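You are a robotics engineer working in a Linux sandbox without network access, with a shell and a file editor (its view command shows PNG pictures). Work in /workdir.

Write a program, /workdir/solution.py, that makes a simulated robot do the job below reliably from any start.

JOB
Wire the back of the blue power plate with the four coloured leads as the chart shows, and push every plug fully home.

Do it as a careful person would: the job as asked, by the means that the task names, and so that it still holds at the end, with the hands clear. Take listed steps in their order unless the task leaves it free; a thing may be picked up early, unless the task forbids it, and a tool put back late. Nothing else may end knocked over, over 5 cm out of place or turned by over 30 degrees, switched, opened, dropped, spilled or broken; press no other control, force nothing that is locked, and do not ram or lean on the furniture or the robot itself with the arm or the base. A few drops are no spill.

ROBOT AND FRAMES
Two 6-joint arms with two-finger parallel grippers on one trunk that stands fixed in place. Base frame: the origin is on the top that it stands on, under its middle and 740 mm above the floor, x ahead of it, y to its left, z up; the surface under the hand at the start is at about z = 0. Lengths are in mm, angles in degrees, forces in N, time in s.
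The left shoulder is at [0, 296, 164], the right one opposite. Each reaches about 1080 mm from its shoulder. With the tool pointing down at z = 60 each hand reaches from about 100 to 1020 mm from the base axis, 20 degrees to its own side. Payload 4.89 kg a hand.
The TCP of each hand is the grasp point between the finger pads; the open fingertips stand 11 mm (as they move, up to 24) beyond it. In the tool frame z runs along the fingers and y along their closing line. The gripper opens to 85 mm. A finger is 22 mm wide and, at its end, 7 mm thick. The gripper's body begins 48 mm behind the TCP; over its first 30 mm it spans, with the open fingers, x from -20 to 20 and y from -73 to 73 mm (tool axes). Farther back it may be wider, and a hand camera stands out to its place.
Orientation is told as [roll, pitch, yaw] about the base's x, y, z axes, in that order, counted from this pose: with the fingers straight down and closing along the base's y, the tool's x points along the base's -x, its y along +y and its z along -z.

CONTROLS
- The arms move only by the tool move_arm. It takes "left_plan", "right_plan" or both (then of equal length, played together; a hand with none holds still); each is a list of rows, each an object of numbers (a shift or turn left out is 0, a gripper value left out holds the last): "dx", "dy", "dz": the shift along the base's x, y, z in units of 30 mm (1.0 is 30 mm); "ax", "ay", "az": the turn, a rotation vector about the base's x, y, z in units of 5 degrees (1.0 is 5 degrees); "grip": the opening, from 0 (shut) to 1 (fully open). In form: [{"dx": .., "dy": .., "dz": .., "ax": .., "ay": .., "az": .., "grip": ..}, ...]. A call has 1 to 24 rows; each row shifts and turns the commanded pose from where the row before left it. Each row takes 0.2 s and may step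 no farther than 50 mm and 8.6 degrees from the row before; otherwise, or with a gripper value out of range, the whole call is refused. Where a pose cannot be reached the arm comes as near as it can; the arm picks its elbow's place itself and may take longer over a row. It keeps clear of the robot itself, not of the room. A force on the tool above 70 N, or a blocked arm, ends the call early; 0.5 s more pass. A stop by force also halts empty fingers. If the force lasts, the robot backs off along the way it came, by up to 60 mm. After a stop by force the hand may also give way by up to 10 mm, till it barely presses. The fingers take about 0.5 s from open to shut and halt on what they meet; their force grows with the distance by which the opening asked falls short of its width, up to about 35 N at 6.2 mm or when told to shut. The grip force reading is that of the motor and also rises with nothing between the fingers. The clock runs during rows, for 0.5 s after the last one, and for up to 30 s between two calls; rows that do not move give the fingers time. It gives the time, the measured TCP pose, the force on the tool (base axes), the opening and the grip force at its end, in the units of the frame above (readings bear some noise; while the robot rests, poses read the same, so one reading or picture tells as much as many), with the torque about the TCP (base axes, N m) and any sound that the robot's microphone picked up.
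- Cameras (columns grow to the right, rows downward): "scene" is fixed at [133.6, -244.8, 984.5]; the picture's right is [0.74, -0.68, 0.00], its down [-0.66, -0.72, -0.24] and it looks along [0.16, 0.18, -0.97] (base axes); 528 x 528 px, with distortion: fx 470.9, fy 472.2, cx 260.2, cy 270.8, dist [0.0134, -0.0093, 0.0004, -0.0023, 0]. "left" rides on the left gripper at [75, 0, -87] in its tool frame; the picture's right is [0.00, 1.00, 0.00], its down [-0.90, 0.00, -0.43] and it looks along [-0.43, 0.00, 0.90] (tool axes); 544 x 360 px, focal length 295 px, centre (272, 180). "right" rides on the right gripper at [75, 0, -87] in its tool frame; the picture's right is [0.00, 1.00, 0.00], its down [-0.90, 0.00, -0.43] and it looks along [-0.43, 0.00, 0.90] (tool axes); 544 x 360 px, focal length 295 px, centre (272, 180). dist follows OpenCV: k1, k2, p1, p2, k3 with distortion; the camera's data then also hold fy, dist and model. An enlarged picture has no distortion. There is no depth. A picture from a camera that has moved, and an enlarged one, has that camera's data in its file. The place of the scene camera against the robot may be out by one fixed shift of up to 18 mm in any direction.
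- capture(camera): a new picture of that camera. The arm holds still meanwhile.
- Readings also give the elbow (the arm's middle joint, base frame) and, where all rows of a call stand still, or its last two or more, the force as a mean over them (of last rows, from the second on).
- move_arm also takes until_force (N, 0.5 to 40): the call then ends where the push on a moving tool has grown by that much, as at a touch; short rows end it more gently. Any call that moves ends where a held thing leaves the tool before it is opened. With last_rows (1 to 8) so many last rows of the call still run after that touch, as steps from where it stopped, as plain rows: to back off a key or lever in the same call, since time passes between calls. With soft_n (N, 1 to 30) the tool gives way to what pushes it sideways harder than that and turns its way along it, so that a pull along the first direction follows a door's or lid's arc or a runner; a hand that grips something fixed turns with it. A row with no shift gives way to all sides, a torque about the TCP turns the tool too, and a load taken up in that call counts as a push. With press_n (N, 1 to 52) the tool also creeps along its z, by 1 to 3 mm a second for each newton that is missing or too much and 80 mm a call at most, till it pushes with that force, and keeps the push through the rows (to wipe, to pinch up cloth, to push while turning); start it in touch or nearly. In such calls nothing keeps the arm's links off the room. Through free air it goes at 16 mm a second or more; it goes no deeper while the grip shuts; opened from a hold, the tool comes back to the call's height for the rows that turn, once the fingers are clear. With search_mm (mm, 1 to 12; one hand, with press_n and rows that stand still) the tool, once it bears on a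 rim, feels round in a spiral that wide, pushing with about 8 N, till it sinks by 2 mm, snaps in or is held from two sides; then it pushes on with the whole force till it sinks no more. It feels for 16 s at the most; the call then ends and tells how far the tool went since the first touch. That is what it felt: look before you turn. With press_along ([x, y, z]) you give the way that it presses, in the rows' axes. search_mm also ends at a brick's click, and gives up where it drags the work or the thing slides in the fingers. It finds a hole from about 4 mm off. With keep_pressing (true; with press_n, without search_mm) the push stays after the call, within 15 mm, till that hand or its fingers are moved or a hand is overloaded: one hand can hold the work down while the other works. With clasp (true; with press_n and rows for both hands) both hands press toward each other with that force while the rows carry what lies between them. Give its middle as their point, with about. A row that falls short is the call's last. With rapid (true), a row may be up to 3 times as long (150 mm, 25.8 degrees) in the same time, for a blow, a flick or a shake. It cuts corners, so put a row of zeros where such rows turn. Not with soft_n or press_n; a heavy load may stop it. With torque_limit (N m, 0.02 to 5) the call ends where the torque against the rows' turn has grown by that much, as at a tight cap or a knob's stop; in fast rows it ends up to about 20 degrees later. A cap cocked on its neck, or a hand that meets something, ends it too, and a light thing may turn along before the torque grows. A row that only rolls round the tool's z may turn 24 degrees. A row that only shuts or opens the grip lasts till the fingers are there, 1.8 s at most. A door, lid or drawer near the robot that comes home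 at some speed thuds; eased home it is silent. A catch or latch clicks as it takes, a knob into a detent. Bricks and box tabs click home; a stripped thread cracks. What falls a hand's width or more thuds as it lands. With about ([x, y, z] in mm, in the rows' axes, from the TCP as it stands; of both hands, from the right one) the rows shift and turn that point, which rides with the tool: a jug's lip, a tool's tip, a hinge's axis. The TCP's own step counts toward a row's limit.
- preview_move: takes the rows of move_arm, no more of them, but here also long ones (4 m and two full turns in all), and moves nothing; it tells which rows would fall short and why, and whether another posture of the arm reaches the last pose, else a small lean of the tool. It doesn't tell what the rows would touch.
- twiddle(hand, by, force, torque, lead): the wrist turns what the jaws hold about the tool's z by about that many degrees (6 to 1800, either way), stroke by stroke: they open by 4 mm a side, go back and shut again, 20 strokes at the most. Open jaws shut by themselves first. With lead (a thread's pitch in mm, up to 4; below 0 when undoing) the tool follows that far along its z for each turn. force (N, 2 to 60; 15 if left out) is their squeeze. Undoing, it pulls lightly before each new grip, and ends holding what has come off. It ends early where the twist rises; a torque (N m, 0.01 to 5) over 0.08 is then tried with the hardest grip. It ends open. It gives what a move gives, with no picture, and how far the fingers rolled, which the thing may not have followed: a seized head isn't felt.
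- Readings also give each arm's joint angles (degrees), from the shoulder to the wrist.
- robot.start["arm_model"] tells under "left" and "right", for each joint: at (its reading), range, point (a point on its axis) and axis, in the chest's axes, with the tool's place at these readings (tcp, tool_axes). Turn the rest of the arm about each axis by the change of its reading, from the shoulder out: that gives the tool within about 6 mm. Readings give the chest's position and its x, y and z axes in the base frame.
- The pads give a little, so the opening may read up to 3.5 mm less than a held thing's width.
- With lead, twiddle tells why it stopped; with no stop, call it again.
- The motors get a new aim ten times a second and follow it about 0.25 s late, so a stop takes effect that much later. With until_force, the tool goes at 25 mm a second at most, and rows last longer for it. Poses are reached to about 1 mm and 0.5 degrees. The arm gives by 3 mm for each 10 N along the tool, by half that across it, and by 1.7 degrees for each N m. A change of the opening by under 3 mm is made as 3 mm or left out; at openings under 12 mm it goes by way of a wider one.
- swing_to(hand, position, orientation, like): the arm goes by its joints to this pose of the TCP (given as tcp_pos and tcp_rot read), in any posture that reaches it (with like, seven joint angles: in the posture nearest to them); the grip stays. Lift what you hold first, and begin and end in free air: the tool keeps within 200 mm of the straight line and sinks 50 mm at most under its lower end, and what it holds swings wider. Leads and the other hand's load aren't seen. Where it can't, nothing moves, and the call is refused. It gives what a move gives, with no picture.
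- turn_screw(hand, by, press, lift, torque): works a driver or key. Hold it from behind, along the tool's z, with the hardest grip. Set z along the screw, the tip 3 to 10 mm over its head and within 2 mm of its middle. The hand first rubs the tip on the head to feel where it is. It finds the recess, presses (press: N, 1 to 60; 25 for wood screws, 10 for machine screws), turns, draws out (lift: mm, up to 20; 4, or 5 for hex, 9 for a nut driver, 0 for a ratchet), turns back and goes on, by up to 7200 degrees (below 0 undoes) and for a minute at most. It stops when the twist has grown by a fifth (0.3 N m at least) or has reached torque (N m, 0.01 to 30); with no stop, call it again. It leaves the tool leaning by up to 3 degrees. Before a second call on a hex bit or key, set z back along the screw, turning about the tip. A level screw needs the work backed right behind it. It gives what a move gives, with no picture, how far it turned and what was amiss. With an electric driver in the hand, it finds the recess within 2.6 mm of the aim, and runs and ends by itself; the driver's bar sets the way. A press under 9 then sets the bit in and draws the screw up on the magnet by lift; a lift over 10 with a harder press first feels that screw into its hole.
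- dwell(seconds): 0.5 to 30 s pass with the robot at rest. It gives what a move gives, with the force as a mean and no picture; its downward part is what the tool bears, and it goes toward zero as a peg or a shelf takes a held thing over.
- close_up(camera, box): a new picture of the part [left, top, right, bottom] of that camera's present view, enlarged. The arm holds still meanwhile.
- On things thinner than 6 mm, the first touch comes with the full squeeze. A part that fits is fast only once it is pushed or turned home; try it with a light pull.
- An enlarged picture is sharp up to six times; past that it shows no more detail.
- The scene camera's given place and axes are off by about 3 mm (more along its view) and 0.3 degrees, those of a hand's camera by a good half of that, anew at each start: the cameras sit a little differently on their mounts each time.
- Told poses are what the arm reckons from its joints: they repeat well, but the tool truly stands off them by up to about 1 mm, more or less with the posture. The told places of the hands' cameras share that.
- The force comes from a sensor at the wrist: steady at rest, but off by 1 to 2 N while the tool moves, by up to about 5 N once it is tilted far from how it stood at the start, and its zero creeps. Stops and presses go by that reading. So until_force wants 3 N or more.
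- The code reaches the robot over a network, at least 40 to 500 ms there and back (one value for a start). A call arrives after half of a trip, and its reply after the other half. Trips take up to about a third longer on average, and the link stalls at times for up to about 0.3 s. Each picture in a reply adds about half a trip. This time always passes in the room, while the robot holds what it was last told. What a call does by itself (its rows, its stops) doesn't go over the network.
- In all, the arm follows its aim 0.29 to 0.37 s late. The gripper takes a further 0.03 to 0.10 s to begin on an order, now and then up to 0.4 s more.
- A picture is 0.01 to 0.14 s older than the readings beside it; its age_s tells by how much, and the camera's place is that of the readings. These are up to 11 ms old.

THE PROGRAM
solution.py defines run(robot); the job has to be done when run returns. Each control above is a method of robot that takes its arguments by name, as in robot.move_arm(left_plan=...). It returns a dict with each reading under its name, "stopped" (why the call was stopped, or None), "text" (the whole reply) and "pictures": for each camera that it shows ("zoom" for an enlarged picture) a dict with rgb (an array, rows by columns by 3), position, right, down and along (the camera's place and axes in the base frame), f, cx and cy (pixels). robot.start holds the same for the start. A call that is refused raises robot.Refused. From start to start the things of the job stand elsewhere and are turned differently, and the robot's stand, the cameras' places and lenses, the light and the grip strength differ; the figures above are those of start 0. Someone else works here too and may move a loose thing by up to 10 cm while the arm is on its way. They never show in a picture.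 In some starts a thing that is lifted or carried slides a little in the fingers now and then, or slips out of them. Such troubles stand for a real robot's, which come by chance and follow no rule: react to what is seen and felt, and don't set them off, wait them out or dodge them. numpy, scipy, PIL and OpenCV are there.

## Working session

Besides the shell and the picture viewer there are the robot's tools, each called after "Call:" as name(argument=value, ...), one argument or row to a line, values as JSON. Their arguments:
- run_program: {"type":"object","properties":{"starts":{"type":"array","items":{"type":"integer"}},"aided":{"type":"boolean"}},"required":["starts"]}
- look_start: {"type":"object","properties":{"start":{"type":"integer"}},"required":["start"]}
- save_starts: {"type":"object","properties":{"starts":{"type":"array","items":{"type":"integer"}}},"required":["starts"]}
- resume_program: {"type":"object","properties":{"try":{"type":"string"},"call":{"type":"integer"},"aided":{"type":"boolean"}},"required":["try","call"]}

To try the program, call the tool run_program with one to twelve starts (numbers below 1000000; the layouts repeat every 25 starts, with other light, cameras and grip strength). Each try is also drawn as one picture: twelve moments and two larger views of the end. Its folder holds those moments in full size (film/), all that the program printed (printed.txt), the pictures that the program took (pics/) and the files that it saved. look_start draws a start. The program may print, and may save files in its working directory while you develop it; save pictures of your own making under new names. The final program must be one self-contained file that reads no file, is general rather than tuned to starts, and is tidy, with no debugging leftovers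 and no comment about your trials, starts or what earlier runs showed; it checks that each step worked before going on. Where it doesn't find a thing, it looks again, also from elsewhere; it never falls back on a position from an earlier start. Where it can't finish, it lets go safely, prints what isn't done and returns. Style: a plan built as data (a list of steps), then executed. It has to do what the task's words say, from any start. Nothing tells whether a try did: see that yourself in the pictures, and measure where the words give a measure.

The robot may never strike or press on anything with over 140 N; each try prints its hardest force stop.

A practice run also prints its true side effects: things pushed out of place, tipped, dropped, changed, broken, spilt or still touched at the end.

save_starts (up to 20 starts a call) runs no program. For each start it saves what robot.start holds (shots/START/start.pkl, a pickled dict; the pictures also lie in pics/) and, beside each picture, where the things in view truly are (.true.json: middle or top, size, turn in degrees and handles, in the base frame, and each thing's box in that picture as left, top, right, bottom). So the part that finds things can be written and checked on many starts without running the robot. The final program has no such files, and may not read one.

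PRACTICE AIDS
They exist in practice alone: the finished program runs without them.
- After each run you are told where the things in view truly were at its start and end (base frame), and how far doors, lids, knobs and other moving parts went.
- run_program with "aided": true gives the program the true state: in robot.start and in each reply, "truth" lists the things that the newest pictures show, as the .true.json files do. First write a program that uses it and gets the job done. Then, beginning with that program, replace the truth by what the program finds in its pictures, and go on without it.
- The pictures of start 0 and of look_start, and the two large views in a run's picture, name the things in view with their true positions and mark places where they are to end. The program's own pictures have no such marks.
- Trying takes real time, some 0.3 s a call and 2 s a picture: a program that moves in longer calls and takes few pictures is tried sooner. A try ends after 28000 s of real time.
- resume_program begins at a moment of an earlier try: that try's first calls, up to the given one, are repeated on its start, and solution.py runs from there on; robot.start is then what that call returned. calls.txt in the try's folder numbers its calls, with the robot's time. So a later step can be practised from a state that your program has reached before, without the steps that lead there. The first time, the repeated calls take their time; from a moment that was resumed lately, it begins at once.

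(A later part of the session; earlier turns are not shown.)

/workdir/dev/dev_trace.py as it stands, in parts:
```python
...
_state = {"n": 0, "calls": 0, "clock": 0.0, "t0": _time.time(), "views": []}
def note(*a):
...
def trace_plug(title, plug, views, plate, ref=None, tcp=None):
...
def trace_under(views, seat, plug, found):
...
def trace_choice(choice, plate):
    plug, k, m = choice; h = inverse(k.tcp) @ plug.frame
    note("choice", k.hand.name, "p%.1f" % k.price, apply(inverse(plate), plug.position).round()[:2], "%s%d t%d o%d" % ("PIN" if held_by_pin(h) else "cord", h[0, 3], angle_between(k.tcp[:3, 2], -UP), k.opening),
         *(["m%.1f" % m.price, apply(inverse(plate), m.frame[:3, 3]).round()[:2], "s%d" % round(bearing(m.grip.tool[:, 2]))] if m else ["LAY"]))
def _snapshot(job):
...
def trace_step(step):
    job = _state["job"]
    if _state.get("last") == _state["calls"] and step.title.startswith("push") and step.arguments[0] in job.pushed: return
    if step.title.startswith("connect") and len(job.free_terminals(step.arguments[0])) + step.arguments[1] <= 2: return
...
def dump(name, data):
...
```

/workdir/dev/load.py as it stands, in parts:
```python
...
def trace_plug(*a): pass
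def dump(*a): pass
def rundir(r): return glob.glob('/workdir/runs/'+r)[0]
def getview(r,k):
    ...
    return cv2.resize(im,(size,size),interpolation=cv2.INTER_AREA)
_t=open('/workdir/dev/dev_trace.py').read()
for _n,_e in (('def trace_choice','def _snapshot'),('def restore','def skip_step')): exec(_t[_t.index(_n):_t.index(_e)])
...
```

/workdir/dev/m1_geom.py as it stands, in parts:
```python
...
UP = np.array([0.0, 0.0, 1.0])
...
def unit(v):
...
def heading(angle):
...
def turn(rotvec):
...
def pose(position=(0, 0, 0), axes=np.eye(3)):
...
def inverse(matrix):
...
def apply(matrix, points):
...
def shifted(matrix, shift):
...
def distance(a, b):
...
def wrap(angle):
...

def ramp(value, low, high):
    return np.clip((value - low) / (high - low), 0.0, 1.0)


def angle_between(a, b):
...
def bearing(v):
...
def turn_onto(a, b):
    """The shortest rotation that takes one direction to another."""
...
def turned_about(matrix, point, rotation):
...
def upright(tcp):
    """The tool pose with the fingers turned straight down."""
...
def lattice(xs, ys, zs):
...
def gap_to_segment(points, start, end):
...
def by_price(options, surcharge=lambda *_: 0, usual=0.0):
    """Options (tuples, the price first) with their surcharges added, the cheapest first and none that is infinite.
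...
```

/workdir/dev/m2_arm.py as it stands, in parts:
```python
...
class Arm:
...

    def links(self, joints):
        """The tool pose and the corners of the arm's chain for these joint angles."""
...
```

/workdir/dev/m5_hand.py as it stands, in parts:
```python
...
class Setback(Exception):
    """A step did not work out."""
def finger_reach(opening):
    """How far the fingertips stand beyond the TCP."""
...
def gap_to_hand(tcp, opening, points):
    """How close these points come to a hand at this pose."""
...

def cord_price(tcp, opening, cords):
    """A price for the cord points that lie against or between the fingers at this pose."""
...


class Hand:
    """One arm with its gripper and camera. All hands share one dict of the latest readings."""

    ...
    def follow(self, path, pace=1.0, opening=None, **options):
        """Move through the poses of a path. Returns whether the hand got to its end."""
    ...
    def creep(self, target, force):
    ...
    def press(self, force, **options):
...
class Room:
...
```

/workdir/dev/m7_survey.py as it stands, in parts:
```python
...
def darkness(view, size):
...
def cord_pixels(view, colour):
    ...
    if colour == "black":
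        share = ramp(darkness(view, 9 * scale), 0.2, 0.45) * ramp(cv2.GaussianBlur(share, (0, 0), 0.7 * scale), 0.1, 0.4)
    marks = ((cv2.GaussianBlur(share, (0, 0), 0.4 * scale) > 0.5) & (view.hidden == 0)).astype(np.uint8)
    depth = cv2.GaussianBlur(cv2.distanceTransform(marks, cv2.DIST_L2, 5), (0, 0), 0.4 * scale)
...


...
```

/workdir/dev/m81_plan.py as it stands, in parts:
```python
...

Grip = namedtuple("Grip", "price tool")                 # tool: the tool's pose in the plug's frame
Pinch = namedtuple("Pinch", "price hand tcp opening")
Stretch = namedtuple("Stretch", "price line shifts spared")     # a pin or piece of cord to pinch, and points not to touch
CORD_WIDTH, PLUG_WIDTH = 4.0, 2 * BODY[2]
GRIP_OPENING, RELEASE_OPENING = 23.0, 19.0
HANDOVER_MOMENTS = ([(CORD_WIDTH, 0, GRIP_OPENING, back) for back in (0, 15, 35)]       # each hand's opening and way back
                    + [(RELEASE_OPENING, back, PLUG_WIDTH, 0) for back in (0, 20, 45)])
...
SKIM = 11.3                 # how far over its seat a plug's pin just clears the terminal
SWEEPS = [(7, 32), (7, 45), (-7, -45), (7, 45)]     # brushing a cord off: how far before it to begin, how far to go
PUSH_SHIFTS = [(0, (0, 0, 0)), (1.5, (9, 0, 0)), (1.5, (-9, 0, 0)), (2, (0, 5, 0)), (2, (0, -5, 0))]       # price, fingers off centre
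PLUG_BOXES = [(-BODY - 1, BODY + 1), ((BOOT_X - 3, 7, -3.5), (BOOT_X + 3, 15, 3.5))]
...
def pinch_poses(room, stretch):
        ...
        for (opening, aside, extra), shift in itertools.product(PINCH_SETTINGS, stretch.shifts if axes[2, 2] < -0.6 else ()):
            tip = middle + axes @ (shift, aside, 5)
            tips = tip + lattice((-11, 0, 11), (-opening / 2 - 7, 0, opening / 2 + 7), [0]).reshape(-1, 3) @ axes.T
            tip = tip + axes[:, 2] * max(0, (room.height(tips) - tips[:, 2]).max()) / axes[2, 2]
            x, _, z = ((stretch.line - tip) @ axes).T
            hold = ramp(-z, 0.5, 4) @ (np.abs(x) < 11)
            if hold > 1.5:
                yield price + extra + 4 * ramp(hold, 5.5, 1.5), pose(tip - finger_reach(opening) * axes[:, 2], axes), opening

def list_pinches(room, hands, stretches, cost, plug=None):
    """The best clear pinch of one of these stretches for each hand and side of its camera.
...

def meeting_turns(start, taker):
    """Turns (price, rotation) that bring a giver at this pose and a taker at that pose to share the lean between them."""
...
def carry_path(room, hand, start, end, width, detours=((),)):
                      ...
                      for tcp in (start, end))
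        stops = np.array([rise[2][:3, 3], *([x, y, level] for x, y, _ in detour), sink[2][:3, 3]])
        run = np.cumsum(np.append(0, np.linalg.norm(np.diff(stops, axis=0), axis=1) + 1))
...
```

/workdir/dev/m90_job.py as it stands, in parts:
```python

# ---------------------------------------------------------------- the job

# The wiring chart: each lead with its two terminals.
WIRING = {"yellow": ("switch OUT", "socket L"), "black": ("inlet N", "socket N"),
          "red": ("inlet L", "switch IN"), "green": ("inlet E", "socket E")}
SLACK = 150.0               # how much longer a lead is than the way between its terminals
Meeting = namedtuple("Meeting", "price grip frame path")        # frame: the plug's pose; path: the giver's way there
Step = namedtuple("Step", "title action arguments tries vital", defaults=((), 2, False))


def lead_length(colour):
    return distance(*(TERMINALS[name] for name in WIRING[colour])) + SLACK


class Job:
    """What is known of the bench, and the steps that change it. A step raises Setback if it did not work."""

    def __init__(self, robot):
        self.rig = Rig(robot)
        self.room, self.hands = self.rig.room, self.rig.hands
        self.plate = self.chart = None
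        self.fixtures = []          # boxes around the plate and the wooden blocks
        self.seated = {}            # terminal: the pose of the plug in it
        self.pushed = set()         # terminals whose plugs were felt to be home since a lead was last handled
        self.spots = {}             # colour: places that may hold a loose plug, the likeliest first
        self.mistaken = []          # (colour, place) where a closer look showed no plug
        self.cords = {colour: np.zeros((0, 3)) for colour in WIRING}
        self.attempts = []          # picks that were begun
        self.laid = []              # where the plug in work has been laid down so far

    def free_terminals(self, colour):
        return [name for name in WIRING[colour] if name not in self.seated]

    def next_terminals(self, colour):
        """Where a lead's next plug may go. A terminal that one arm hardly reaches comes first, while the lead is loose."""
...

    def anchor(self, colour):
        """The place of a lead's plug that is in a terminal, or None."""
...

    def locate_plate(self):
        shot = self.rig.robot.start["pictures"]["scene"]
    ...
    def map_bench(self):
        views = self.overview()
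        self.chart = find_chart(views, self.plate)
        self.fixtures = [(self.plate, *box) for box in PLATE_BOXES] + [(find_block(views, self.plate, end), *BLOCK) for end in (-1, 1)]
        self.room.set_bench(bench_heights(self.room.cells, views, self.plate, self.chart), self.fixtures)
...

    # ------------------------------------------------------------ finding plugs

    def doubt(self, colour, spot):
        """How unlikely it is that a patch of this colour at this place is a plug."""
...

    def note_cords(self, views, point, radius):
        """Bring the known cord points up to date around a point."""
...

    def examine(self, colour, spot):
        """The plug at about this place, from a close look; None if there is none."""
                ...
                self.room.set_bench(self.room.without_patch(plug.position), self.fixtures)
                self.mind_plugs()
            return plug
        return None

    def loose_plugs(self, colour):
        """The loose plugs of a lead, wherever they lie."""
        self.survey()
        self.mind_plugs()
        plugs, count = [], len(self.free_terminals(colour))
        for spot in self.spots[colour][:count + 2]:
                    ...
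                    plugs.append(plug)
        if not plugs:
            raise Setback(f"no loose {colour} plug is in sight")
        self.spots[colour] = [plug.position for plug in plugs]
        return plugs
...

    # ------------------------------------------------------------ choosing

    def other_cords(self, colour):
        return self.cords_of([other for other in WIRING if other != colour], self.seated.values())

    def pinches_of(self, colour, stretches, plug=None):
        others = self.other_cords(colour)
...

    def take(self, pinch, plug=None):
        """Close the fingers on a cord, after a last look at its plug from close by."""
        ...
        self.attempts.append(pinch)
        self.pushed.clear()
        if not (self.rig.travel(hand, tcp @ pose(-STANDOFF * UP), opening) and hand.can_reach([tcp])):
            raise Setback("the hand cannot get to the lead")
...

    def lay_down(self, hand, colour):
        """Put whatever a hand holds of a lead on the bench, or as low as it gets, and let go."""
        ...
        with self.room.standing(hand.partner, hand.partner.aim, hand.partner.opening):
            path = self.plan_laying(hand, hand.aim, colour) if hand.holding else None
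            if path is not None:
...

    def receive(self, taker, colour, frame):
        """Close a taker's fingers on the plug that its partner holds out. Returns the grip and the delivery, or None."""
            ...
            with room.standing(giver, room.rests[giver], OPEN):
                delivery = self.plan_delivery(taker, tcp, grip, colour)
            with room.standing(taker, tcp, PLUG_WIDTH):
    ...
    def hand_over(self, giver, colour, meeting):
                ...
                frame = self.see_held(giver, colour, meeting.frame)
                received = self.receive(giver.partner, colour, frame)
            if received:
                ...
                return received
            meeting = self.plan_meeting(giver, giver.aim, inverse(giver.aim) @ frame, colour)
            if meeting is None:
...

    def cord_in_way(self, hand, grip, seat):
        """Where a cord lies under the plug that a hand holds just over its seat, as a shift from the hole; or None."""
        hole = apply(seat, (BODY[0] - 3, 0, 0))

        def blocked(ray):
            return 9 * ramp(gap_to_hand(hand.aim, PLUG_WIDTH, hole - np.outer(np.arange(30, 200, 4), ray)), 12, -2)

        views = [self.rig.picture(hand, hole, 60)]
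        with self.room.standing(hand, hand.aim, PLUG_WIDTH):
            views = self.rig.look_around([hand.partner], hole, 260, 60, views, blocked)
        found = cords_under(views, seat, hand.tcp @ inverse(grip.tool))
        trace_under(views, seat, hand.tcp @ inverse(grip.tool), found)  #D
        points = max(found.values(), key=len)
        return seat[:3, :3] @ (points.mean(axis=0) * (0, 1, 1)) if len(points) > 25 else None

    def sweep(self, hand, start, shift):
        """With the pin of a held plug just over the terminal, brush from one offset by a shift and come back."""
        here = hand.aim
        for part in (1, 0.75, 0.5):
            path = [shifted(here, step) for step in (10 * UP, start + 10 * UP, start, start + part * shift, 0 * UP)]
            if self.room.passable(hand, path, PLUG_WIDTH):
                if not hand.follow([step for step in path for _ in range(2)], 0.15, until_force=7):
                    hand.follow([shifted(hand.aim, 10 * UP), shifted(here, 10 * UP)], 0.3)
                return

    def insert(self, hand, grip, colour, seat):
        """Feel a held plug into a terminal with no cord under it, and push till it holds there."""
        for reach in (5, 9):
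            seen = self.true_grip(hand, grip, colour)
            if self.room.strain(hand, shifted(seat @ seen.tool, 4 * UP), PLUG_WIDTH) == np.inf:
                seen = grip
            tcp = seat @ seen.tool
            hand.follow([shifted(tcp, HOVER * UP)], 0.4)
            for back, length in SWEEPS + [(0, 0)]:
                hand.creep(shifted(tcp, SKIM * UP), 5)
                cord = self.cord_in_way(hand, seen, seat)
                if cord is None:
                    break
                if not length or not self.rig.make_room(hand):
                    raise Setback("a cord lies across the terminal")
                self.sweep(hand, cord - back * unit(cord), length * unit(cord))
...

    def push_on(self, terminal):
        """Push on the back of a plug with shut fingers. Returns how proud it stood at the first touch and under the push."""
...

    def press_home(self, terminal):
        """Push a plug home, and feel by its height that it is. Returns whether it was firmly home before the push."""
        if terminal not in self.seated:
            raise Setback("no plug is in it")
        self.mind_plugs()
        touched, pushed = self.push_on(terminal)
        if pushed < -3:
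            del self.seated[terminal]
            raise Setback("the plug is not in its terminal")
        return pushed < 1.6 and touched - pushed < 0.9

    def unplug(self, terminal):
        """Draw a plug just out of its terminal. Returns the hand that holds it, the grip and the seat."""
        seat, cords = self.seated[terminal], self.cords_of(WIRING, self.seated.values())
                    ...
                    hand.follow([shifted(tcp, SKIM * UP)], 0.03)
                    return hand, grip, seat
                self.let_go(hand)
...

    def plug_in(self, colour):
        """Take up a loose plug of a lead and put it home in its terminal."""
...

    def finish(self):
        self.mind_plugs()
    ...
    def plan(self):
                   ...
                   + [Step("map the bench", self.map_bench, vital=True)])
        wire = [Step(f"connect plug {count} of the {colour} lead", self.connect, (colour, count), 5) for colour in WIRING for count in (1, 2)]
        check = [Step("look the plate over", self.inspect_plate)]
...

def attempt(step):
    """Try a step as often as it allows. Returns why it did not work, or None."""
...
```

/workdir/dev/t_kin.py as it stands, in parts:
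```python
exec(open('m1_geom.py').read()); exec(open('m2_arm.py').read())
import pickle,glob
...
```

View /workdir/v/a.png

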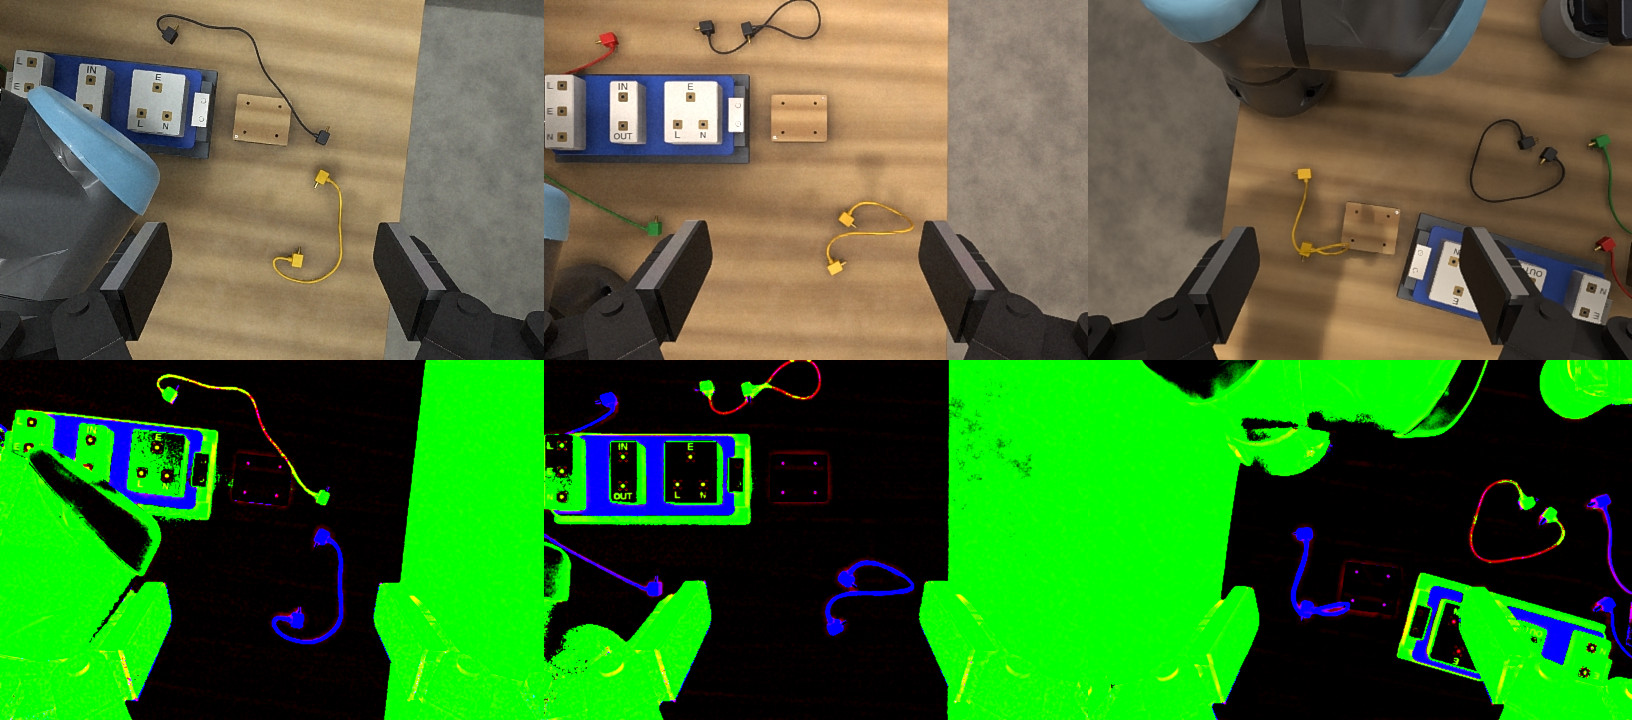

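```bash
cd /workdir/dev; mkdir -p old/v20; cp m*.py old/v20/; cat > e.py <<'EOF'
from sub import *
sub('m7_survey.py','''        share = ramp(darkness(view, 9 * scale), 0.2, 0.45) * ramp(cv2.GaussianBlur(share, (0, 0), 0.7 * scale), 0.1, 0.4)
''','''        share = ramp(cv2.GaussianBlur(share, (0, 0), 0.7 * scale), 0.1, 0.4)
        if scale < 1:       # from afar, a black cord takes on the colour of the wood
            share = np.maximum(share, 1 - cv2.dilate(sum(view.mask(other) for other in ("red", "yellow", "green", "blue")), disk(1)))
        share = share * ramp(darkness(view, 9 * scale), 0.2, 0.45)
''')
sub('m2_arm.py','''    def links(self, joints):''','''    def yaw(self, tcp):
        """About how far the tool is turned about the vertical at this pose, whole turns included."""
        joints = self.joints(tcp)
        return 0.0 if joints is None else joints[0] - joints[5]

    def links(self, joints):''')
sub('m1_geom.py','''def ramp(''','''def nearest_turn(angle, to):
    """An angle with so many whole turns added that it comes nearest to another."""
    return to + wrap(angle - to)


def ramp(''')
cut('m5_hand.py','def cord_price(','class Hand:','''def depths_in_hand(tcp, opening, points):
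    """How deep each point lies in or between the fingers at this pose, and how far back from their tips."""
    x, y, z = apply(inverse(tcp), points).T
    back = finger_reach(opening) - z
    return np.min([back, np.interp(back, (37, 47, 95, 100), (11, 19, 20, 42)) - np.abs(x),
                   opening / 2 + np.interp(back, (0, 6, 36, 38, 75), (7, 13, 14, 27, 63)) - np.abs(y)], axis=0), back


def cord_price(tcp, opening, cords):
    """A price for the cord points that lie against or between the fingers at this pose."""
    depth, back = depths_in_hand(tcp, opening, cords)
    return float(ramp(depth, -2.5, 3) @ np.interp(back, (10, 35), (0.4, 0.7)))


''')
f='m81_plan.py'
cut(f,'Grip = namedtuple','CORD_WIDTH, PLUG_WIDTH','''Grip = namedtuple("Grip", "price tool")                         # tool: the tool's pose in the plug's frame
Pinch = namedtuple("Pinch", "price hand tcp opening")
Stretch = namedtuple("Stretch", "price line shifts depth spared")   # a pin or piece of cord to pinch, and points not to touch
Meeting = namedtuple("Meeting", "price grip frame spin path")   # the plug's pose and spin there, and the giver's way
Seat = namedtuple("Seat", "price terminal frame yaw spin")      # the plug's pose, the taker's yaw and the spin due
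''')
cut(f,'SWEEPS =','PUSH_SHIFTS','')
sub(f,'''            tip = middle + axes @ (shift, aside, 5)''','''            tip = middle + axes @ (shift, aside, stretch.depth)''')
sub(f,'''            x, _, z = ((stretch.line - tip) @ axes).T
            hold = ramp(-z, 0.5, 4) @ (np.abs(x) < 11)
            if hold > 1.5:''','''            x, y, z = ((stretch.line - tip) @ axes).T
            hold = ramp(-z, 0.5, 4) @ (np.abs(x) < 11)
            if hold > 1.5 and np.abs(y).max() < opening / 2 - 3:''')
sub(f,'''def list_pinches(room, hands, stretches, cost, plug=None):''','''def cord_stretch(price, line, others):
    bend = gap_to_segment(line, line[0], line[-1]).max()
    return Stretch(price + bend / 2, line, (0,), 8, others[cdist(others, line).min(axis=1) > 5])


def list_pinches(room, hands, stretches, cost, plug=None):''')
sub(f,'''def meeting_turns(''','''def spin_of(frame):
    """How far a plug is turned about its cord, if that bends down from the boot and hangs."""
    return bearing(turn_onto(frame[:3, 1], -UP) @ frame[:3, 0])


def easy_spin(frame, anchor):
    """The spin, whole turns included, with which a plug at this pose least twists the cord to a plug at that pose."""
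    spin = bearing(anchor[:, 1])
    for angle in (bearing(frame[:, 3] - anchor[:, 3]), bearing(-frame[:, 1]), spin_of(frame)):
        spin = nearest_turn(angle, spin)
    return spin


def turning_price(seat, yaw, spin):
    """The price for a hand at this yaw to turn a plug with this spin to a seat. A twisted cord curls under its plugs."""
    twist = 0 if seat.spin is None else spin + seat.yaw - yaw - seat.spin
    return abs(seat.yaw - yaw) / 150 + min(8, max(0, abs(twist) - 130) / 12)


def meeting_turns(''')
sub(f,'''        stops = np.array([rise[2][:3, 3], *([x, y, level] for x, y, _ in detour), sink[2][:3, 3]])''','''        stops = np.array([rise[2][:3, 3], *([x, y, max(z, level)] for x, y, z in detour), sink[2][:3, 3]])''')

s=open('m90_job.py').read()
def part(a,b): return s[s.index(a):s.index(b)]
open('m85_bench.py','w').write('''

# ---------------------------------------------------------------- knowing the bench

# The wiring chart: each lead with its two terminals.
WIRING = {"yellow": ("switch OUT", "socket L"), "black": ("inlet N", "socket N"),
          "red": ("inlet L", "switch IN"), "green": ("inlet E", "socket E")}
SLACK = 150.0               # how much longer a lead is than the way between its terminals
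HANGING = 110.0             # how high the low end of a lead is carried


def lead_length(colour):
    return distance(*(TERMINALS[name] for name in WIRING[colour])) + SLACK


class Bench:
    """What is known of the bench, and the looks that find it out."""

    def __init__(self, robot):
        self.rig = Rig(robot)
        self.room, self.hands = self.rig.room, self.rig.hands
        self.plate = self.chart = None
        self.fixtures = []          # boxes around the plate and the wooden blocks
        self.seated = {}            # terminal: the pose of the plug in it
        self.spots = {}             # colour: places that may hold a loose plug, the likeliest first
        self.mistaken = []          # (colour, place) where a closer look showed no plug
        self.cords = {colour: np.zeros((0, 3)) for colour in WIRING}

    def free_terminals(self, colour):
        return [name for name in WIRING[colour] if name not in self.seated]

    def anchor(self, colour):
        """The pose of a lead's plug that is in a terminal, or None."""
        return next((self.seated[name] for name in WIRING[colour] if name in self.seated), None)

'''+part('    def locate_plate','    # ------------------------------------------------------------ choosing').replace('    # ------------------------------------------------------------ finding plugs\n\n','').rstrip()+'\n')
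f='m85_bench.py'
sub(f,'''        views = self.overview()
        for colour, terminals in WIRING.items():''','''        views = self.overview()
        self.note_cords(views, self.plate[:3, 3], np.inf)
        for colour, terminals in WIRING.items():''')
sub(f,'''    def note_cords(self''','''        self.mind_plugs()

    def note_cords(self''')
sub(f,'''  #D

        self.mind_plugs()''','''  #D
        self.mind_plugs()''')
sub(f,'''        self.survey()
        self.mind_plugs()
        plugs, count''','''        plugs, count''')
sub(f,'''"""The loose plugs of a lead, wherever they lie."""''','''"""The loose plugs of a lead that are in sight."""''')
sub(f,'''        if not plugs:
            raise Setback(f"no loose {colour} plug is in sight")
''','')
sub(f,'''    def examine(self''','''    def other_cords(self, colour):
        return self.cords_of([other for other in WIRING if other != colour], self.seated.values())

    def examine(self''')
open(f,'a').write('''
    def looks_home(self, colour, terminal):
        """Whether a close look shows a plug down on its terminal."""
        seat = self.seated[terminal]
        views = self.rig.look_around(self.hands, seat[:3, 3], 240, 80)
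        if len(views) < 2:
            return False
        plug = track_plug(views, colour, seat)
        trace_plug("seated", plug, views, self.plate, seat)  #D
        self.note_cords(views, seat[:3, 3], 40)
        return plug.score > 0.4 and plug.position[2] < seat[2, 3] + 1
''')

open('m87_choose.py','w').write('''

# ---------------------------------------------------------------- choosing what to do

class Planner(Bench):
    """Weighs the ways to handle a lead, and moves nothing."""

    def __init__(self, robot):
        super().__init__(robot)
        self.attempts = []          # the pinches that were tried for the plug in work
        self.laid = []              # where that plug has been laid down so far

'''+part('    def next_terminals','    def anchor')+'''    def leash(self, colour, tcp, plug):
        """How far from its seated plug a lead may be carried if it is pinched at this pose."""
        anchor = self.anchor(colour)
        if anchor is None:
            return np.inf
        rest = 0 if plug is None else lead_length(colour) - 30 - 1.3 * distance(apply(tcp, 20 * UP), plug.position)
        return max(rest, distance(apply(tcp, 20 * UP), anchor[:3, 3]))

    def spin_at_rest(self, colour, frame):
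        anchor = self.anchor(colour)
        return None if anchor is None else easy_spin(frame, anchor)

    def stretches_by(self, plug, length):
        """A plug's pin, and pieces of its cord up to this far from the plug."""
        own, pin = self.cords_of([plug.colour], [plug.frame]), apply(plug.frame, PIN_LINE)
        line = trace_cord(own, plug.frame, length)
        own = np.vstack([own, line[cdist(line, own).min(axis=1, initial=99) > 3]])
        return [Stretch(0, pin, (8, 9.5, 5, 2), 5.5, own)] + [
            cord_stretch(2.5 + k / 6, line[k:k + 8], np.vstack([own, pin[::2]])) for k in range(1, len(line) - 7, 2)]

    def stretches_near(self, colour, place):
        """Pieces of a lead's cord around a place."""
        own, stretches = self.cords_of([colour], self.seated.values()), []
        for point in own[np.linalg.norm(own - place, axis=1) < 70]:
            near = own[np.linalg.norm(own - point, axis=1) < 12]
            middle = near.mean(axis=0)
            _, spread, axes = np.linalg.svd((near - middle) / np.sqrt(len(near)))
            if len(near) > 4 and spread[0] > 5 and spread[1] < 1.6 and all(distance(middle, other.line[4]) > 12 for other in stretches):
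                stretches.append(cord_stretch(distance(point, place) / 30, middle + np.outer(np.linspace(-10, 10, 8), axes[0]), own))
        return stretches

    def pinches_of(self, colour, stretches, plug=None, to_pass_on=False):
        self.mind_plugs(but=plug and plug.position)
        others = self.other_cords(colour)
        body = np.zeros((0, 3)) if plug is None else apply(plug.frame, PLUG_CORE)

        def cost(tcp, opening):
            if depths_in_hand(tcp, opening, body)[0].max(initial=-9) > -1:
                return np.inf
            repeats = sum(1 + (np.trace(pinch.tcp[:3, :3].T @ tcp[:3, :3]) > 2.7) for pinch in self.attempts
                          if distance(apply(pinch.tcp, 20 * UP), apply(tcp, 20 * UP)) < 15)
            return 2 * cord_price(tcp, opening, others) + cord_price(tcp, opening, body) + 1.2 * repeats

        return list_pinches(self.room, self.hands, stretches, cost, plug if to_pass_on else None)

    def seats_for(self, hand, grip, colour):
        """The seats that a hand can bring a plug to with this grip, the best first."""
        cords = self.other_cords(colour)

        def surcharge(_, seat):
            tcp = seat @ grip.tool
            return (max(self.room.strain(hand, place, RELEASE_OPENING) for place in (shifted(tcp, -2 * UP), tcp @ pose(-STANDOFF * UP)))
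                    + 0.7 * cord_price(tcp, RELEASE_OPENING, cords))

        options = [(price, terminal, seat) for terminal in self.next_terminals(colour)
                   for price, seat in list_seats(self.plate, terminal, self.seated)]
        return [Seat(price, terminal, seat, hand.arm.yaw(seat @ grip.tool), self.spin_at_rest(colour, seat))
                for price, terminal, seat in by_price(options, surcharge)]

    def meeting_spots(self, colour, origin):
        """Places where a plug may change hands: (price, place). A loose lead hangs free there."""
        anchor, terminal, spots = self.anchor(colour), self.next_terminals(colour)[0], []
        for u, v in itertools.product(range(-300, 201, 50), (-150, -110, -55, 0, 55, 110)):
            if anchor is None:
                spot = apply(self.plate, (u, v, lead_length(colour) + HANGING))
                spots.append((distance(spot[:2], (420, 0)) / 200 + distance(spot, origin) / 300 + self.room.height(spot) / 40, spot))
            else:
                spot = apply(self.plate, (u, v, 150))
                if distance(spot, anchor[:3, 3]) < lead_length(colour) - 50:
                    way = distance(spot, origin) + distance((u, v, 150), TERMINALS[terminal])
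                    spots.append((way / 150 + max(0, 110 - v * cord_side(terminal)) / 70, spot))
        chosen = []
        for price, spot in by_price(spots):
            if all(distance(spot, other) > (130 if anchor is None else 70) for _, other in chosen):
                chosen.append((price, spot))
        return chosen[:10]

    def plan_meeting(self, giver, start, held, colour, spin):
        """The best way for a giver at this pose to hold out a plug that sits like this in its hand; or None."""
        taker, frame, room, options = giver.partner, start @ held, self.room, []
        spots, yaw = self.meeting_spots(colour, frame[:3, 3]), giver.arm.yaw(start)
        for grip in itertools.islice(fitting_grips(held), 4):
            seats = self.seats_for(taker, grip, colour)
            options += [(grip.price + seat.price + price + extra, grip, pose(spot, rotation @ frame[:3, :3]), seats)
                        for seat in seats[:1] for price, rotation in meeting_turns(start, frame @ grip.tool) for extra, spot in spots]

        def spin_at(goal):
            return nearest_turn(spin_of(goal), (spin or 0) + giver.arm.yaw(goal @ inverse(held)) - yaw)

        def surcharge(grip, goal, seats):
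            giving, taking = goal @ inverse(held), goal @ grip.tool
            price = np.inf if taker.arm.joints(taking) is None else room.strain(giver, giving, RELEASE_OPENING)
            if price < np.inf:
                with room.standing(giver, giving, CORD_WIDTH):
                    for back in (0, 2 * STANDOFF):
                        price += 0 if price == np.inf else room.strain(taker, taking @ pose(-back * UP), GRIP_OPENING, 0) / 2
            if price < np.inf:
                turned = taker.arm.yaw(taking), spin_at(goal)
                price += (min(seat.price + turning_price(seat, *turned) for seat in seats) - seats[0].price
                          + abs(giver.arm.yaw(giving) - yaw) / 300 + room.strain(giver, giving @ pose(-2 * STANDOFF * UP), RELEASE_OPENING) / 2)
            return price

        for price, grip, goal, _ in itertools.islice(by_price(options, surcharge, 1.0), 12):
            path = carry_path(room, giver, start, goal @ inverse(held), CORD_WIDTH, self.lifts(colour, start[:3, 3]))
            if path is not None:
                return Meeting(price, grip, goal, spin_at(goal), path)
        return None

    def lifts(self, colour, place):
        """Detours that peel a loose lead off the bench from this place, so that its far plug is not dragged."""
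        length = lead_length(colour)
        if self.anchor(colour) is not None or place[2] > length:
            return [[]]
        far = max([place, *self.spots[colour]], key=lambda spot: distance(spot, place))
        return [[(*(place + part * (far - place))[:2], z) for z in (0.75 * length, length + HANGING)] for part in (0.9, 0.5, 0)] + [[]]

    def free_spots(self, colour, cost):
        """Places on the bench where a plug can be laid and taken up again, the best first. cost(places) rates their use."""
        spots = apply(self.plate, lattice(range(-280, 341, 20), range(-230, 181, 15), [6]).reshape(-1, 3))
        room_around = self.room.height(spots, ndimage.distance_transform_edt(self.room.ground < 3) * self.room.CELL)
        prices = (cost(spots) + 3 * ramp(room_around, 65, 25)
                  + 3 * ramp(cdist(spots, self.other_cords(colour)).min(axis=1, initial=99), 55, 10))
        for place in self.laid:
            prices += 2 * ramp(np.linalg.norm(spots - place, axis=1), 80, 30)
        givers = [taker.partner for taker in self.hands
                  if any(self.seats_for(taker, grip, colour) for grip in GRIPS if grip.price == 0)] or self.hands

        def access(spot):
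            prices = [min(8, *(lean / 20 + sum(self.room.strain(giver, pose(spot + z * UP, leaning(giver, spot, lean, yaw)), 22) for z in (30, 140))
                               for lean in (0, 25) for yaw in (0, 120, 240))) for giver in givers]
            return min(prices) + max(prices) / 8

        return (spot for _, spot in by_price(zip(prices[room_around > 24], spots[room_around > 24]), access))

    def paying_out(self, hand, start, end, colour, way):
        """A path on which a hand carries a loose lead hanging free, sets its far plug down that way, and pays it out to this pose."""
        length = lead_length(colour)

        def cost(spots):
            offsets = (spots - end[:3, 3]) * (1, 1, 0)
            return np.abs(np.linalg.norm(offsets, axis=1) - (40 + length / 2)) / 30 + 4 * (1 - unit(offsets) @ way)

        for spot in itertools.islice(self.free_spots(colour, cost), 10):
            descent = [pose([*spot[:2], z], end[:3, :3]) for z in (length + HANGING, length - 20)] + [shifted(end, 25 * UP), end]
            if self.room.passable(hand, descent[::-1], PLUG_WIDTH):
                path = carry_path(self.room, hand, start, descent[0], PLUG_WIDTH, self.lifts(colour, start[:3, 3]))
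                if path is not None:
                    note("park", apply(inverse(self.plate), spot).round())  #D
                    return path + descent[1:]
        return None

    def plan_delivery(self, taker, start, grip, colour, spin):
        """The best seat for a plug that a taker at this pose holds, and the path to just over it; or None."""
        yaw, anchor = taker.arm.yaw(start), self.anchor(colour)
        for seat in sorted(self.seats_for(taker, grip, colour), key=lambda seat: seat.price + turning_price(seat, yaw, spin))[:8]:
            end, side = shifted(seat.frame @ grip.tool, HOVER * UP), cord_side(seat.terminal)
            if anchor is None:
                slack = apply(self.plate, (np.mean([TERMINALS[name][0] for name in WIRING[colour]]), 150 * side, 0))
                path = self.paying_out(taker, start, end, colour, heading(bearing(slack - end[:3, 3])))
            else:
                aside = [apply(self.plate, (TERMINALS[seat.terminal][0], side * v, 115)) for v in (150, 115, 80)]
                detours = [[point] for point in aside if distance(point, anchor[:3, 3]) < lead_length(colour) - 45]
                path = carry_path(self.room, taker, start, end, PLUG_WIDTH, detours + [[]])
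            if path is not None:
                if anchor is not None: note("twist", round(spin + seat.yaw - yaw - seat.spin))  #D
                return seat, path
        return None

    def plan_laying(self, hand, start, colour, leash):
        """A path on which a hand at this pose lays what it holds of a lead where it can be taken well; or None."""
        anchor, yaw = self.anchor(colour), hand.arm.yaw(start)
        centre = (self.plate if anchor is None else anchor)[:3, 3]

        def cost(spots):
            spans = np.linalg.norm(spots - centre, axis=1)
            return np.where(spans < leash, np.abs(spans - min(leash, 180)) / 60 + np.linalg.norm(spots - start[:3, 3], axis=1) / 250, np.inf)

        for spot in itertools.islice(self.free_spots(colour, cost), 30):
            wanted = yaw + wrap(bearing(spot - centre) - bearing(start[:3, 3] - centre))
            ends = [pose(spot + (finger_reach(0) + 10) * UP, turn(swing * UP) @ upright(start)[:3, :3]) for swing in range(0, 360, 45)]
            ends = [end for end in ends if self.room.strain(hand, end, RELEASE_OPENING) < np.inf]
            for end in sorted(ends, key=lambda end: abs(hand.arm.yaw(end) - wanted))[:2]:
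                inward = np.copysign(1, (centre - spot) @ self.plate[:3, 0]) * self.plate[:3, 0]
                path = self.paying_out(hand, start, end, colour, inward) if anchor is None else None
                path = path or carry_path(self.room, hand, start, end, PLUG_WIDTH)
                if path is not None:
                    return path
        return None

    def choose_pinch(self, plugs):
        """The best way to go on with one of these plugs: (plug, pinch, meeting), or None. With no meeting it is first laid elsewhere."""
        options = [(pinch.price + 4 * ramp(plug.score, 0.75, 0.5), plug, pinch)
                   for plug in plugs for pinch in self.pinches_of(plug.colour, self.stretches_by(plug, 65), plug, True)]
        best, choice = 35, None
        for price, plug, pinch in by_price(options):
            if price + 3 < best:
                self.mind_plugs(but=plug.position)
                meeting = self.plan_meeting(pinch.hand, pinch.tcp, once_pinched(inverse(pinch.tcp) @ plug.frame), plug.colour,
                                            self.spin_at_rest(plug.colour, plug.frame))
                if meeting is not None and price + meeting.price < best:
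                    best, choice = price + meeting.price, (plug, pinch, meeting)
        if choice is None or choice[1].price > 7.5 + 2 * len(self.laid):
            for price, plug, pinch in by_price((pinch.price, plug, pinch) for plug in plugs
                                               for pinch in self.pinches_of(plug.colour, self.stretches_by(plug, 120), plug)):
                self.mind_plugs(but=plug.position)
                if ((choice is None or price < choice[1].price - 2)
                        and self.plan_laying(pinch.hand, pinch.tcp, plug.colour, self.leash(plug.colour, pinch.tcp, plug))):
                    return plug, pinch, None
        return choice

    def handy_place(self, colour):
        """A point on a lead's cord that lies in the open, and far from its seated plug; or None."""
        own, anchor = self.cords_of([colour], self.seated.values()), self.anchor(colour)
        spans = np.linalg.norm(own - (self.plate if anchor is None else anchor)[:3, 3], axis=1)
        prices = 6 * ramp(spans, 300, 400) if anchor is None else 4 * ramp(spans, 160, 40) + 9 * (spans > lead_length(colour))
        prices += 3 * ramp(np.sum(cdist(own, own) < 60, axis=1), 35, 10)
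        prices += sum(self.room.height(own + 20 * heading(angle)) > own[:, 2] for angle in range(0, 360, 60))
        for pinch in self.attempts:
            prices += 2 * ramp(np.linalg.norm(own - pinch.tcp[:3, 3], axis=1), 80, 30)
        return own[prices.argmin()] if len(own) else None
''')

open('m90_job.py','w').write('''

# ---------------------------------------------------------------- the job

Step = namedtuple("Step", "title action arguments tries vital", defaults=((), 2, False))


class Job(Planner):
    """The steps that change the bench. A step raises Setback if it did not work."""

    def __init__(self, robot):
        super().__init__(robot)
        self.confirmed = set()      # terminals whose plugs were found to be home since a lead was last handled

    def find_pinch(self, colour):
        """Look for a lead and choose where to take hold of it: (plug, pinch, meeting). Failing a plug, any of its cord will do."""
        self.survey()
        self.inspect_plate()
        choice = self.choose_pinch(self.loose_plugs(colour))
        if choice is not None:
            return choice
        place = self.handy_place(colour)
        views = [] if place is None else self.rig.look_around(self.hands, place, 240, 160)
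        if len(views) > 1:
            self.note_cords(views, place, 80)
            for pinch in sorted(self.pinches_of(colour, self.stretches_near(colour, place)), key=lambda pinch: pinch.price):
                if self.plan_laying(pinch.hand, pinch.tcp, colour, self.leash(colour, pinch.tcp, None)):
                    return None, pinch, None
        raise Setback("the fingers cannot get at the lead")

'''+part('    def take(self','def attempt(step)')+s[s.index('def attempt(step)'):])
f='m90_job.py'
sub(f,'def take(self, pinch, plug=None):','def take(self, pinch, plug):')
sub(f,'''        self.pushed.clear()
''','''        self.confirmed.clear()
        self.mind_plugs(but=plug and plug.position)
''')
sub(f,'def lay_down(self, hand, colour):','def lay_down(self, hand, colour, leash):')
sub(f,'self.plan_laying(hand, hand.aim, colour) if','self.plan_laying(hand, hand.aim, colour, leash) if')
sub(f,'def receive(self, taker, colour, frame):','def receive(self, taker, colour, frame, spin):')
sub(f,'self.plan_delivery(taker, tcp, grip, colour)','self.plan_delivery(taker, tcp, grip, colour, spin)')
sub(f,'''                received = self.receive(giver.partner, colour, frame)''','''                spin = nearest_turn(spin_of(frame), meeting.spin)
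                received = self.receive(giver.partner, colour, frame, spin)''')
sub(f,'inverse(giver.aim) @ frame, colour)','inverse(giver.aim) @ frame, colour, spin)')
cut(f,'    def cord_in_way(','    def push_on(','''    def cord_in_way(self, hand, grip, seat):
        """The cord under the plug that a hand holds just over its seat: (colour, shift from the hole); or None."""
        hole = apply(seat, (BODY[0] - 3, 0, 0))

        def blocked(ray):
            return 9 * ramp(gap_to_hand(hand.aim, PLUG_WIDTH, hole - np.outer(np.arange(30, 200, 4), ray)), 12, -2)

        views = [self.rig.picture(hand, hole, 60)]
        with self.room.standing(hand, hand.aim, PLUG_WIDTH):
            views = self.rig.look_around([hand.partner], hole, 260, 60, views, blocked)
        if not self.rig.make_room(hand):
            raise Setback("the other hand is in the way")
        found = cords_under(views, seat, hand.tcp @ inverse(grip.tool))
        trace_under(views, seat, hand.tcp @ inverse(grip.tool), found)  #D
        colour = max(found, key=lambda colour: len(found[colour]))
        return (colour, seat[:3, :3] @ (found[colour].mean(axis=0) * (0, 1, 1))) if len(found[colour]) > 25 else None

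    def sweep(self, hand, cord, sense):
        """With the pin of a held plug, brush a cord at this shift from the hole outward (sense 1) or across the hole (-1)."""
        here = hand.aim
        for length, slant in sorted(itertools.product((50, 35, 25, 16), range(-60, 61, 20)), key=lambda way: abs(way[1]) / 3 - way[0]):
            way = sense * heading(bearing(cord) + slant)
            start = cord - 8 * way
            path = [shifted(here, step) for step in (12 * UP, start + 12 * UP, start, start + length * way, 0 * UP)]
            if self.room.passable(hand, path, PLUG_WIDTH):
                note("sweep", length, slant, sense)  #D
                if not hand.follow([step for step in path for _ in range(2)], 0.15, until_force=7):
                    hand.follow([shifted(hand.aim, 12 * UP), shifted(here, 12 * UP)], 0.3)
                return

    def unwind(self, hand, grip, seat, cord):
        """Lift a held plug off its own cord, turn its boot to that side and come in again. Returns the seat for that turn."""
        sense = np.copysign(1, np.cross(seat[:3, 1], cord)[2])
        for angle in (90, 60, 30, -45, 0):
            turned = turned_about(seat, seat[:3, 3], turn(sense * angle * UP))
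            end, out = shifted(turned @ grip.tool, HOVER * UP), 35 * turned[:3, 1]
            path = [shifted(hand.aim, 55 * UP), shifted(end, out + 40 * UP), shifted(end, out), end]
            if self.room.passable(hand, [hand.aim] + path, PLUG_WIDTH) and self.room.strain(hand, turned @ grip.tool, RELEASE_OPENING) < np.inf:
                note("unwind", sense * angle)  #D
                if not hand.follow(path, 0.5, until_force=9):
                    raise Setback("the lead is caught")
                return turned
        return seat

    def line_up(self, hand, grip, colour, seat):
        """Bring a held plug's pin just over its terminal, with no cord under the plug. Returns the seat and the tool's pose there."""
        for remedy in REMEDIES + [None]:
            seen = self.true_grip(hand, grip, colour)
            if self.room.strain(hand, shifted(seat @ seen.tool, 4 * UP), PLUG_WIDTH) == np.inf:
                seen = grip
            tcp = seat @ seen.tool
            if hand.aim[2, 3] > tcp[2, 3] + SKIM + 6:
                hand.follow([shifted(tcp, HOVER * UP)], 0.4)
            hand.creep(shifted(tcp, SKIM * UP), 5)
            obstacle = self.cord_in_way(hand, seen, seat)
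            if obstacle is None or remedy is None:
                break
            if remedy == "unwind" and obstacle[0] == colour:
                seat = self.unwind(hand, seen, seat, obstacle[1])
            else:
                self.sweep(hand, obstacle[1], -1 if remedy == "sweep across" else 1)
        return seat, tcp

    def insert(self, hand, grip, colour, seat):
        """Feel a held plug into a terminal and push till it holds there. Returns the plug's pose."""
        for reach in (5, 9):
            seat, tcp = self.line_up(hand, grip, colour, seat)
            felt = hand.press(20, search_mm=reach)
            if "sank" in felt and "snap" not in felt:
                hand.press(28)
            proud = hand.tcp[2, 3] - tcp[2, 3]
            note("inserted", hand.tcp[:3, 3] - tcp[:3, 3], "snap" in felt, "sank" in felt or None)  #D
            if "snap" in felt or ("sank" in felt and -7 < proud < 7.5):
                return seat
            hand.follow([shifted(hand.aim, (HOVER - proud) * UP)], 0.3)
            hand.aim = hand.tcp
        raise Setback("the plug does not go in")

''')
sub('m81_plan.py','PUSH_SHIFTS =','''REMEDIES = ["unwind", "sweep out", "unwind", "sweep across", "sweep out"]       # for a cord under a plug, in this order
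PUSH_SHIFTS =''')
cut(f,'    def press_home(','    def unplug(','''    def press_home(self, terminal):
        """Push a plug home. Returns whether it felt firm and at the right height."""
        self.mind_plugs()
        touched, pushed = self.push_on(terminal)
        if pushed < -3:
            del self.seated[terminal]
            raise Setback("the plug is not in its terminal")
        return pushed < 1.6 and touched - pushed < 0.9

''')
sub(f,'Returns the hand that holds it, the grip and the seat.','Returns the hand that holds it and its grip.')
sub(f,'return hand, grip, seat','return hand, grip')
sub(f,'''                    del self.seated[terminal]
                    hand.follow''','''                    del self.seated[terminal]
                    self.confirmed.clear()
                    hand.follow''')
cut(f,'    def plug_in(','    def finish(','''    def seat_plug(self, hand, grip, colour, terminal, seat, path=()):
        """Bring the plug that a hand holds along a path and into its terminal, let go and push it home."""
        try:
            if path:
                self.carry(hand, colour, path)
            self.seated[terminal] = self.insert(hand, grip, colour, seat)
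        except Setback:
            self.lay_down(hand, colour, np.inf if self.anchor(colour) is None else lead_length(colour) - 55)
            raise
        self.let_go(hand)
        self.press_home(terminal)

    def plug_in(self, colour):
        """Take up a loose plug of a lead and put it home in its terminal."""
        plug, pinch, meeting = self.find_pinch(colour)
        trace_choice((plug, pinch, meeting), self.plate)  #D
        self.take(pinch, plug)
        if plug is not None:
            self.spots[colour] = [spot for spot in self.spots[colour] if distance(spot, plug.position) > 8]
        try:
            if meeting is None:
                raise Setback("the lead could only be laid in a handier place")
            grip, (seat, path) = self.hand_over(pinch.hand, colour, meeting)
        except Setback:
            self.lay_down(pinch.hand, colour, self.leash(colour, pinch.tcp, plug))
            raise
        note("deliver", seat.terminal, round(bearing((inverse(self.plate) @ seat.frame)[:, 1])))  #D
        self.attempts, self.laid = [], []
        self.seat_plug(pinch.hand.partner, grip, colour, seat.terminal, seat.frame, path)

    def connect(self, colour, count):
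        """See to it that this many plugs of a lead are in their terminals."""
        for _ in range(len(self.free_terminals(colour)) + count - 2):
            self.plug_in(colour)

    def confirm(self, colour, terminal):
        """Make sure by feel, or else by sight, that a plug is home. One that stands proud is drawn out and put in again."""
        if terminal not in self.seated:
            raise Setback("no plug is in it")
        if not (terminal in self.confirmed or self.press_home(terminal) or self.looks_home(colour, terminal)):
            seat = self.seated[terminal]
            self.seat_plug(*self.unplug(terminal), colour, terminal, seat)
            raise Setback("the plug stood proud")
        self.confirmed.add(terminal)

''')
cut(f,'        wire = [Step(','def attempt','''        wire = []
        for colour, terminals in WIRING.items():
            wire += [Step(f"connect plug {count} of the {colour} lead", self.connect, (colour, count), 5) for count in (1, 2)]
            wire += [Step(f"push home the plug of {name}", self.confirm, (colour, name)) for name in terminals]
        check = [Step("look the plate over", self.inspect_plate)]
        return prepare + wire + 2 * (check + wire)


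''')
sub('dev_trace.py','''    plug, k, m = choice; h''','''    plug, k, m = choice
    if plug is None: return note("choice", k.hand.name, "p%.1f" % k.price, apply(inverse(plate), k.tcp[:3, 3]).round()[:2], "TUG0 t%d o%d" % (angle_between(k.tcp[:3, 2], -UP), k.opening), "LAY")
    h''')
sub('dev_trace.py','''if _state.get("last") == _state["calls"] and step.title.startswith("push") and step.arguments[0] in job.pushed: return''','''if step.title.startswith("push") and step.arguments[1] in job.confirmed: return''')
sub('load.py','def dump(*a): pass','def dump(*a): pass\ndef trace_under(*a): pass')
EOF
python3 e.py; python3 build.py; python3 -m pyflakes ../solution.py 2>&1 | head; cat t8.py lg.py
```

```text
2378 lines
python3.13: No module named pyflakes
from load import *
# t8.py RUN:CALL:view,view ... [plan]
ims=[];labs=[]
for a in sys.argv[1:]:
    if ':' not in a: continue
    r,c,ks=a.split(':'); J=getjob(r,c); P=pickle.load(open(rundir(r)+'/plugs.pkl','rb')); plugs=[]; V={}
    for k in map(int,ks.split(',')):
        title,ids,colour,frame,sh=[p for p in P if k in p[1]][0]
        plugs.append(Plug(colour,frame,sh)); J.note_cords([getview(r,i) for i in ids],frame[:3,3],80); V[plugs[-1]]=getview(r,k)
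    J.spots[colour]=[p.position for p in plugs]
    for p in plugs:
        t=time.time(); K=sorted(J.pinches_of(colour,J.stretches_by(p,65),p),key=lambda k:k.price)
        print(a,['%s%.1f'%(k.hand.name[0],k.price) for k in K],'%.1fs'%(time.time()-t))
        v=V[p].crop(p.position,55,3); im=v.rgb.copy(); own=J.cords_of([colour],[p.frame]); line=trace_cord(own,p.frame,110)
        for q in v.project(J.cords_of(WIRING,[p.frame])): cv2.circle(im,tuple(q.round().astype(int)),1,(255,0,255),-1)
        cv2.polylines(im,[v.project(line).round().astype(np.int32)],False,(255,255,255)); 
        if 'z' in sys.argv: print(line[:14,2].round(1))
        if K:
            k=K[0]; trace_choice((p,k,None),J.plate)
            for s in(-1,1):
                g=k.opening/2; cv2.polylines(im,[v.project(apply(k.tcp,[(x,s*y,finger_reach(k.opening)) for x,y in((-11,g),(11,g),(11,g+7),(-11,g+7))])).round().astype(np.int32)],True,(0,255,255))
        ims.append(im); labs.append(v and a.split('start')[1])
    if 'plan' in sys.argv:
        t=time.time()
        try: ch=J.choose_pinch(plugs)
        except Setback as e: print(e)
        print('choose %.1fs'%(time.time()-t))
sheet(ims,'../v/a.png',min(4,len(ims)),labs)
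import sys,re,glob
# brief log: lg.py RUN [from [to]]; RUN may be a glob; -q hides steps without trouble
quiet='-q' in sys.argv; args=[a for a in sys.argv[1:] if a!='-q']
a=int(args[1]) if len(args)>1 else 0; b=int(args[2]) if len(args)>2 else 1e9
num=lambda s:[float(x) for x in re.findall(r'-?\d+\.?\d*',s)]
for d in sorted(glob.glob('/workdir/runs/'+args[0])):
  out=[]
  for l in open(d+'/log.txt'):
    m=re.match(r' *[\d.]+ c(\d+) w\d+ (.*)',l)
    if not m: continue
    c,t=int(m[1]),re.sub(r'  +',' ',m[2]).replace('[ ','[')
    if not a<=c<=b: continue
    if t.startswith('STEP'):
        if c>30: out.append('\nc%d %s:'%(c,re.sub(r'connect plug (\d) of the (\w+) lead',r'\2\1',t[5:]).upper()) if not t[5:].startswith('push') else '')
    elif t.startswith('examine'):
        if 'None' in t: out.append('ex%d:none'%num(t)[0]); continue
        n=num(t.split(']',1)[1]); out.append('ex%d:%.2f(%d,%d,%d)%s'%(num(t)[0],n[0],*n[5:8],'~' if max(abs(n[10]),abs(n[13]))>.3 else ''))
    elif t.startswith('choice'): out.append('{'+t[7:].replace('left','L').replace('right','R').replace('. ',' ').replace('.]',']').replace(' o22','')+'}')
    elif t.startswith(('before grip','in hand','by pin','held')):
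        k=num(t)[0]; n=[k]+num(t.split(']',1)[1]); big=n[1]<.55 or max(map(abs,n[6:9]))>2 or max(map(abs,n[9:12]))>8
        if big or t[0]=='h': out.append('%s%d:%.2f%s'%({'be':'bg','in':'ih','by':'bp','he':'held'}[t[:2]],n[0],n[1],str([round(x) for x in n[6:12]]).replace(' ','') if big else ''))
    elif t.startswith('inserted'): n=num(t); out.append('ins(%.0f,%.0f,%.0f)%s'%(*n[:3],'S' if 'True' in t else '?' if 'None' in t else ''))
    elif t.startswith('pressed'): out.append('pr%.1f'%float(t.split()[-1])+('(+%.1f)'%(num(t)[0]-num(t)[1]) if len(num(t))>1 and num(t)[0]-num(t)[1]>.8 else ''))
    elif t.startswith('under'): n=num(t); out+=['U%d/%d:%s%d'%(n[0],len(n)-4,'rybg'[n[-4:].index(max(n[-4:]))],max(n[-4:]))]*(max(n[-4:])>8 or len(n)<7)
    elif t.startswith('pinched'): n=num(t); out.append('o%.1f'%n[3]+('(dz%.0f)'%n[2] if abs(n[2])>1.2 else ''))
    elif t.startswith('received'): n=num(t); out.append('s%d'%n[0]+('o%.1f'%n[1] if abs(n[1]-11.8)>.6 else ''))
    elif t.startswith('deliver'): out.append(t[8:].replace(' ',''))
    elif t.startswith(' mv'):
        if ('stopped' in t and 'it sank' not in t and ("'until_force': 5" not in t)) or 'leant' in t or 'thud' in t or 'out of reach' in t:
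            out.append('<c%d %s %s>'%(c,''.join(re.findall(r"until_force': \d+|search|press_n",t)[:1])[-7:],re.sub(r'\(\w+ hand\)|; the commanded.*|stopped in row|the force on the tool | by as much as was asked','',t.split(' o ')[1])[:110]))
    elif not t.startswith((' view','spots','calibration','hand ','cpu')):
        s='!c%d %s'%(c,t[:130].replace('SETBACK ',''))
        if 'handier' in s: continue
        if not (out and out[-1][:22]==s[:22]): out.append(s)
  lines=' '.join(out).split('\n')
  print(d.split('/')[-1],'\n'.join(l for l in lines if not quiet or '!' in l or '<' in l or '?' in l))
```

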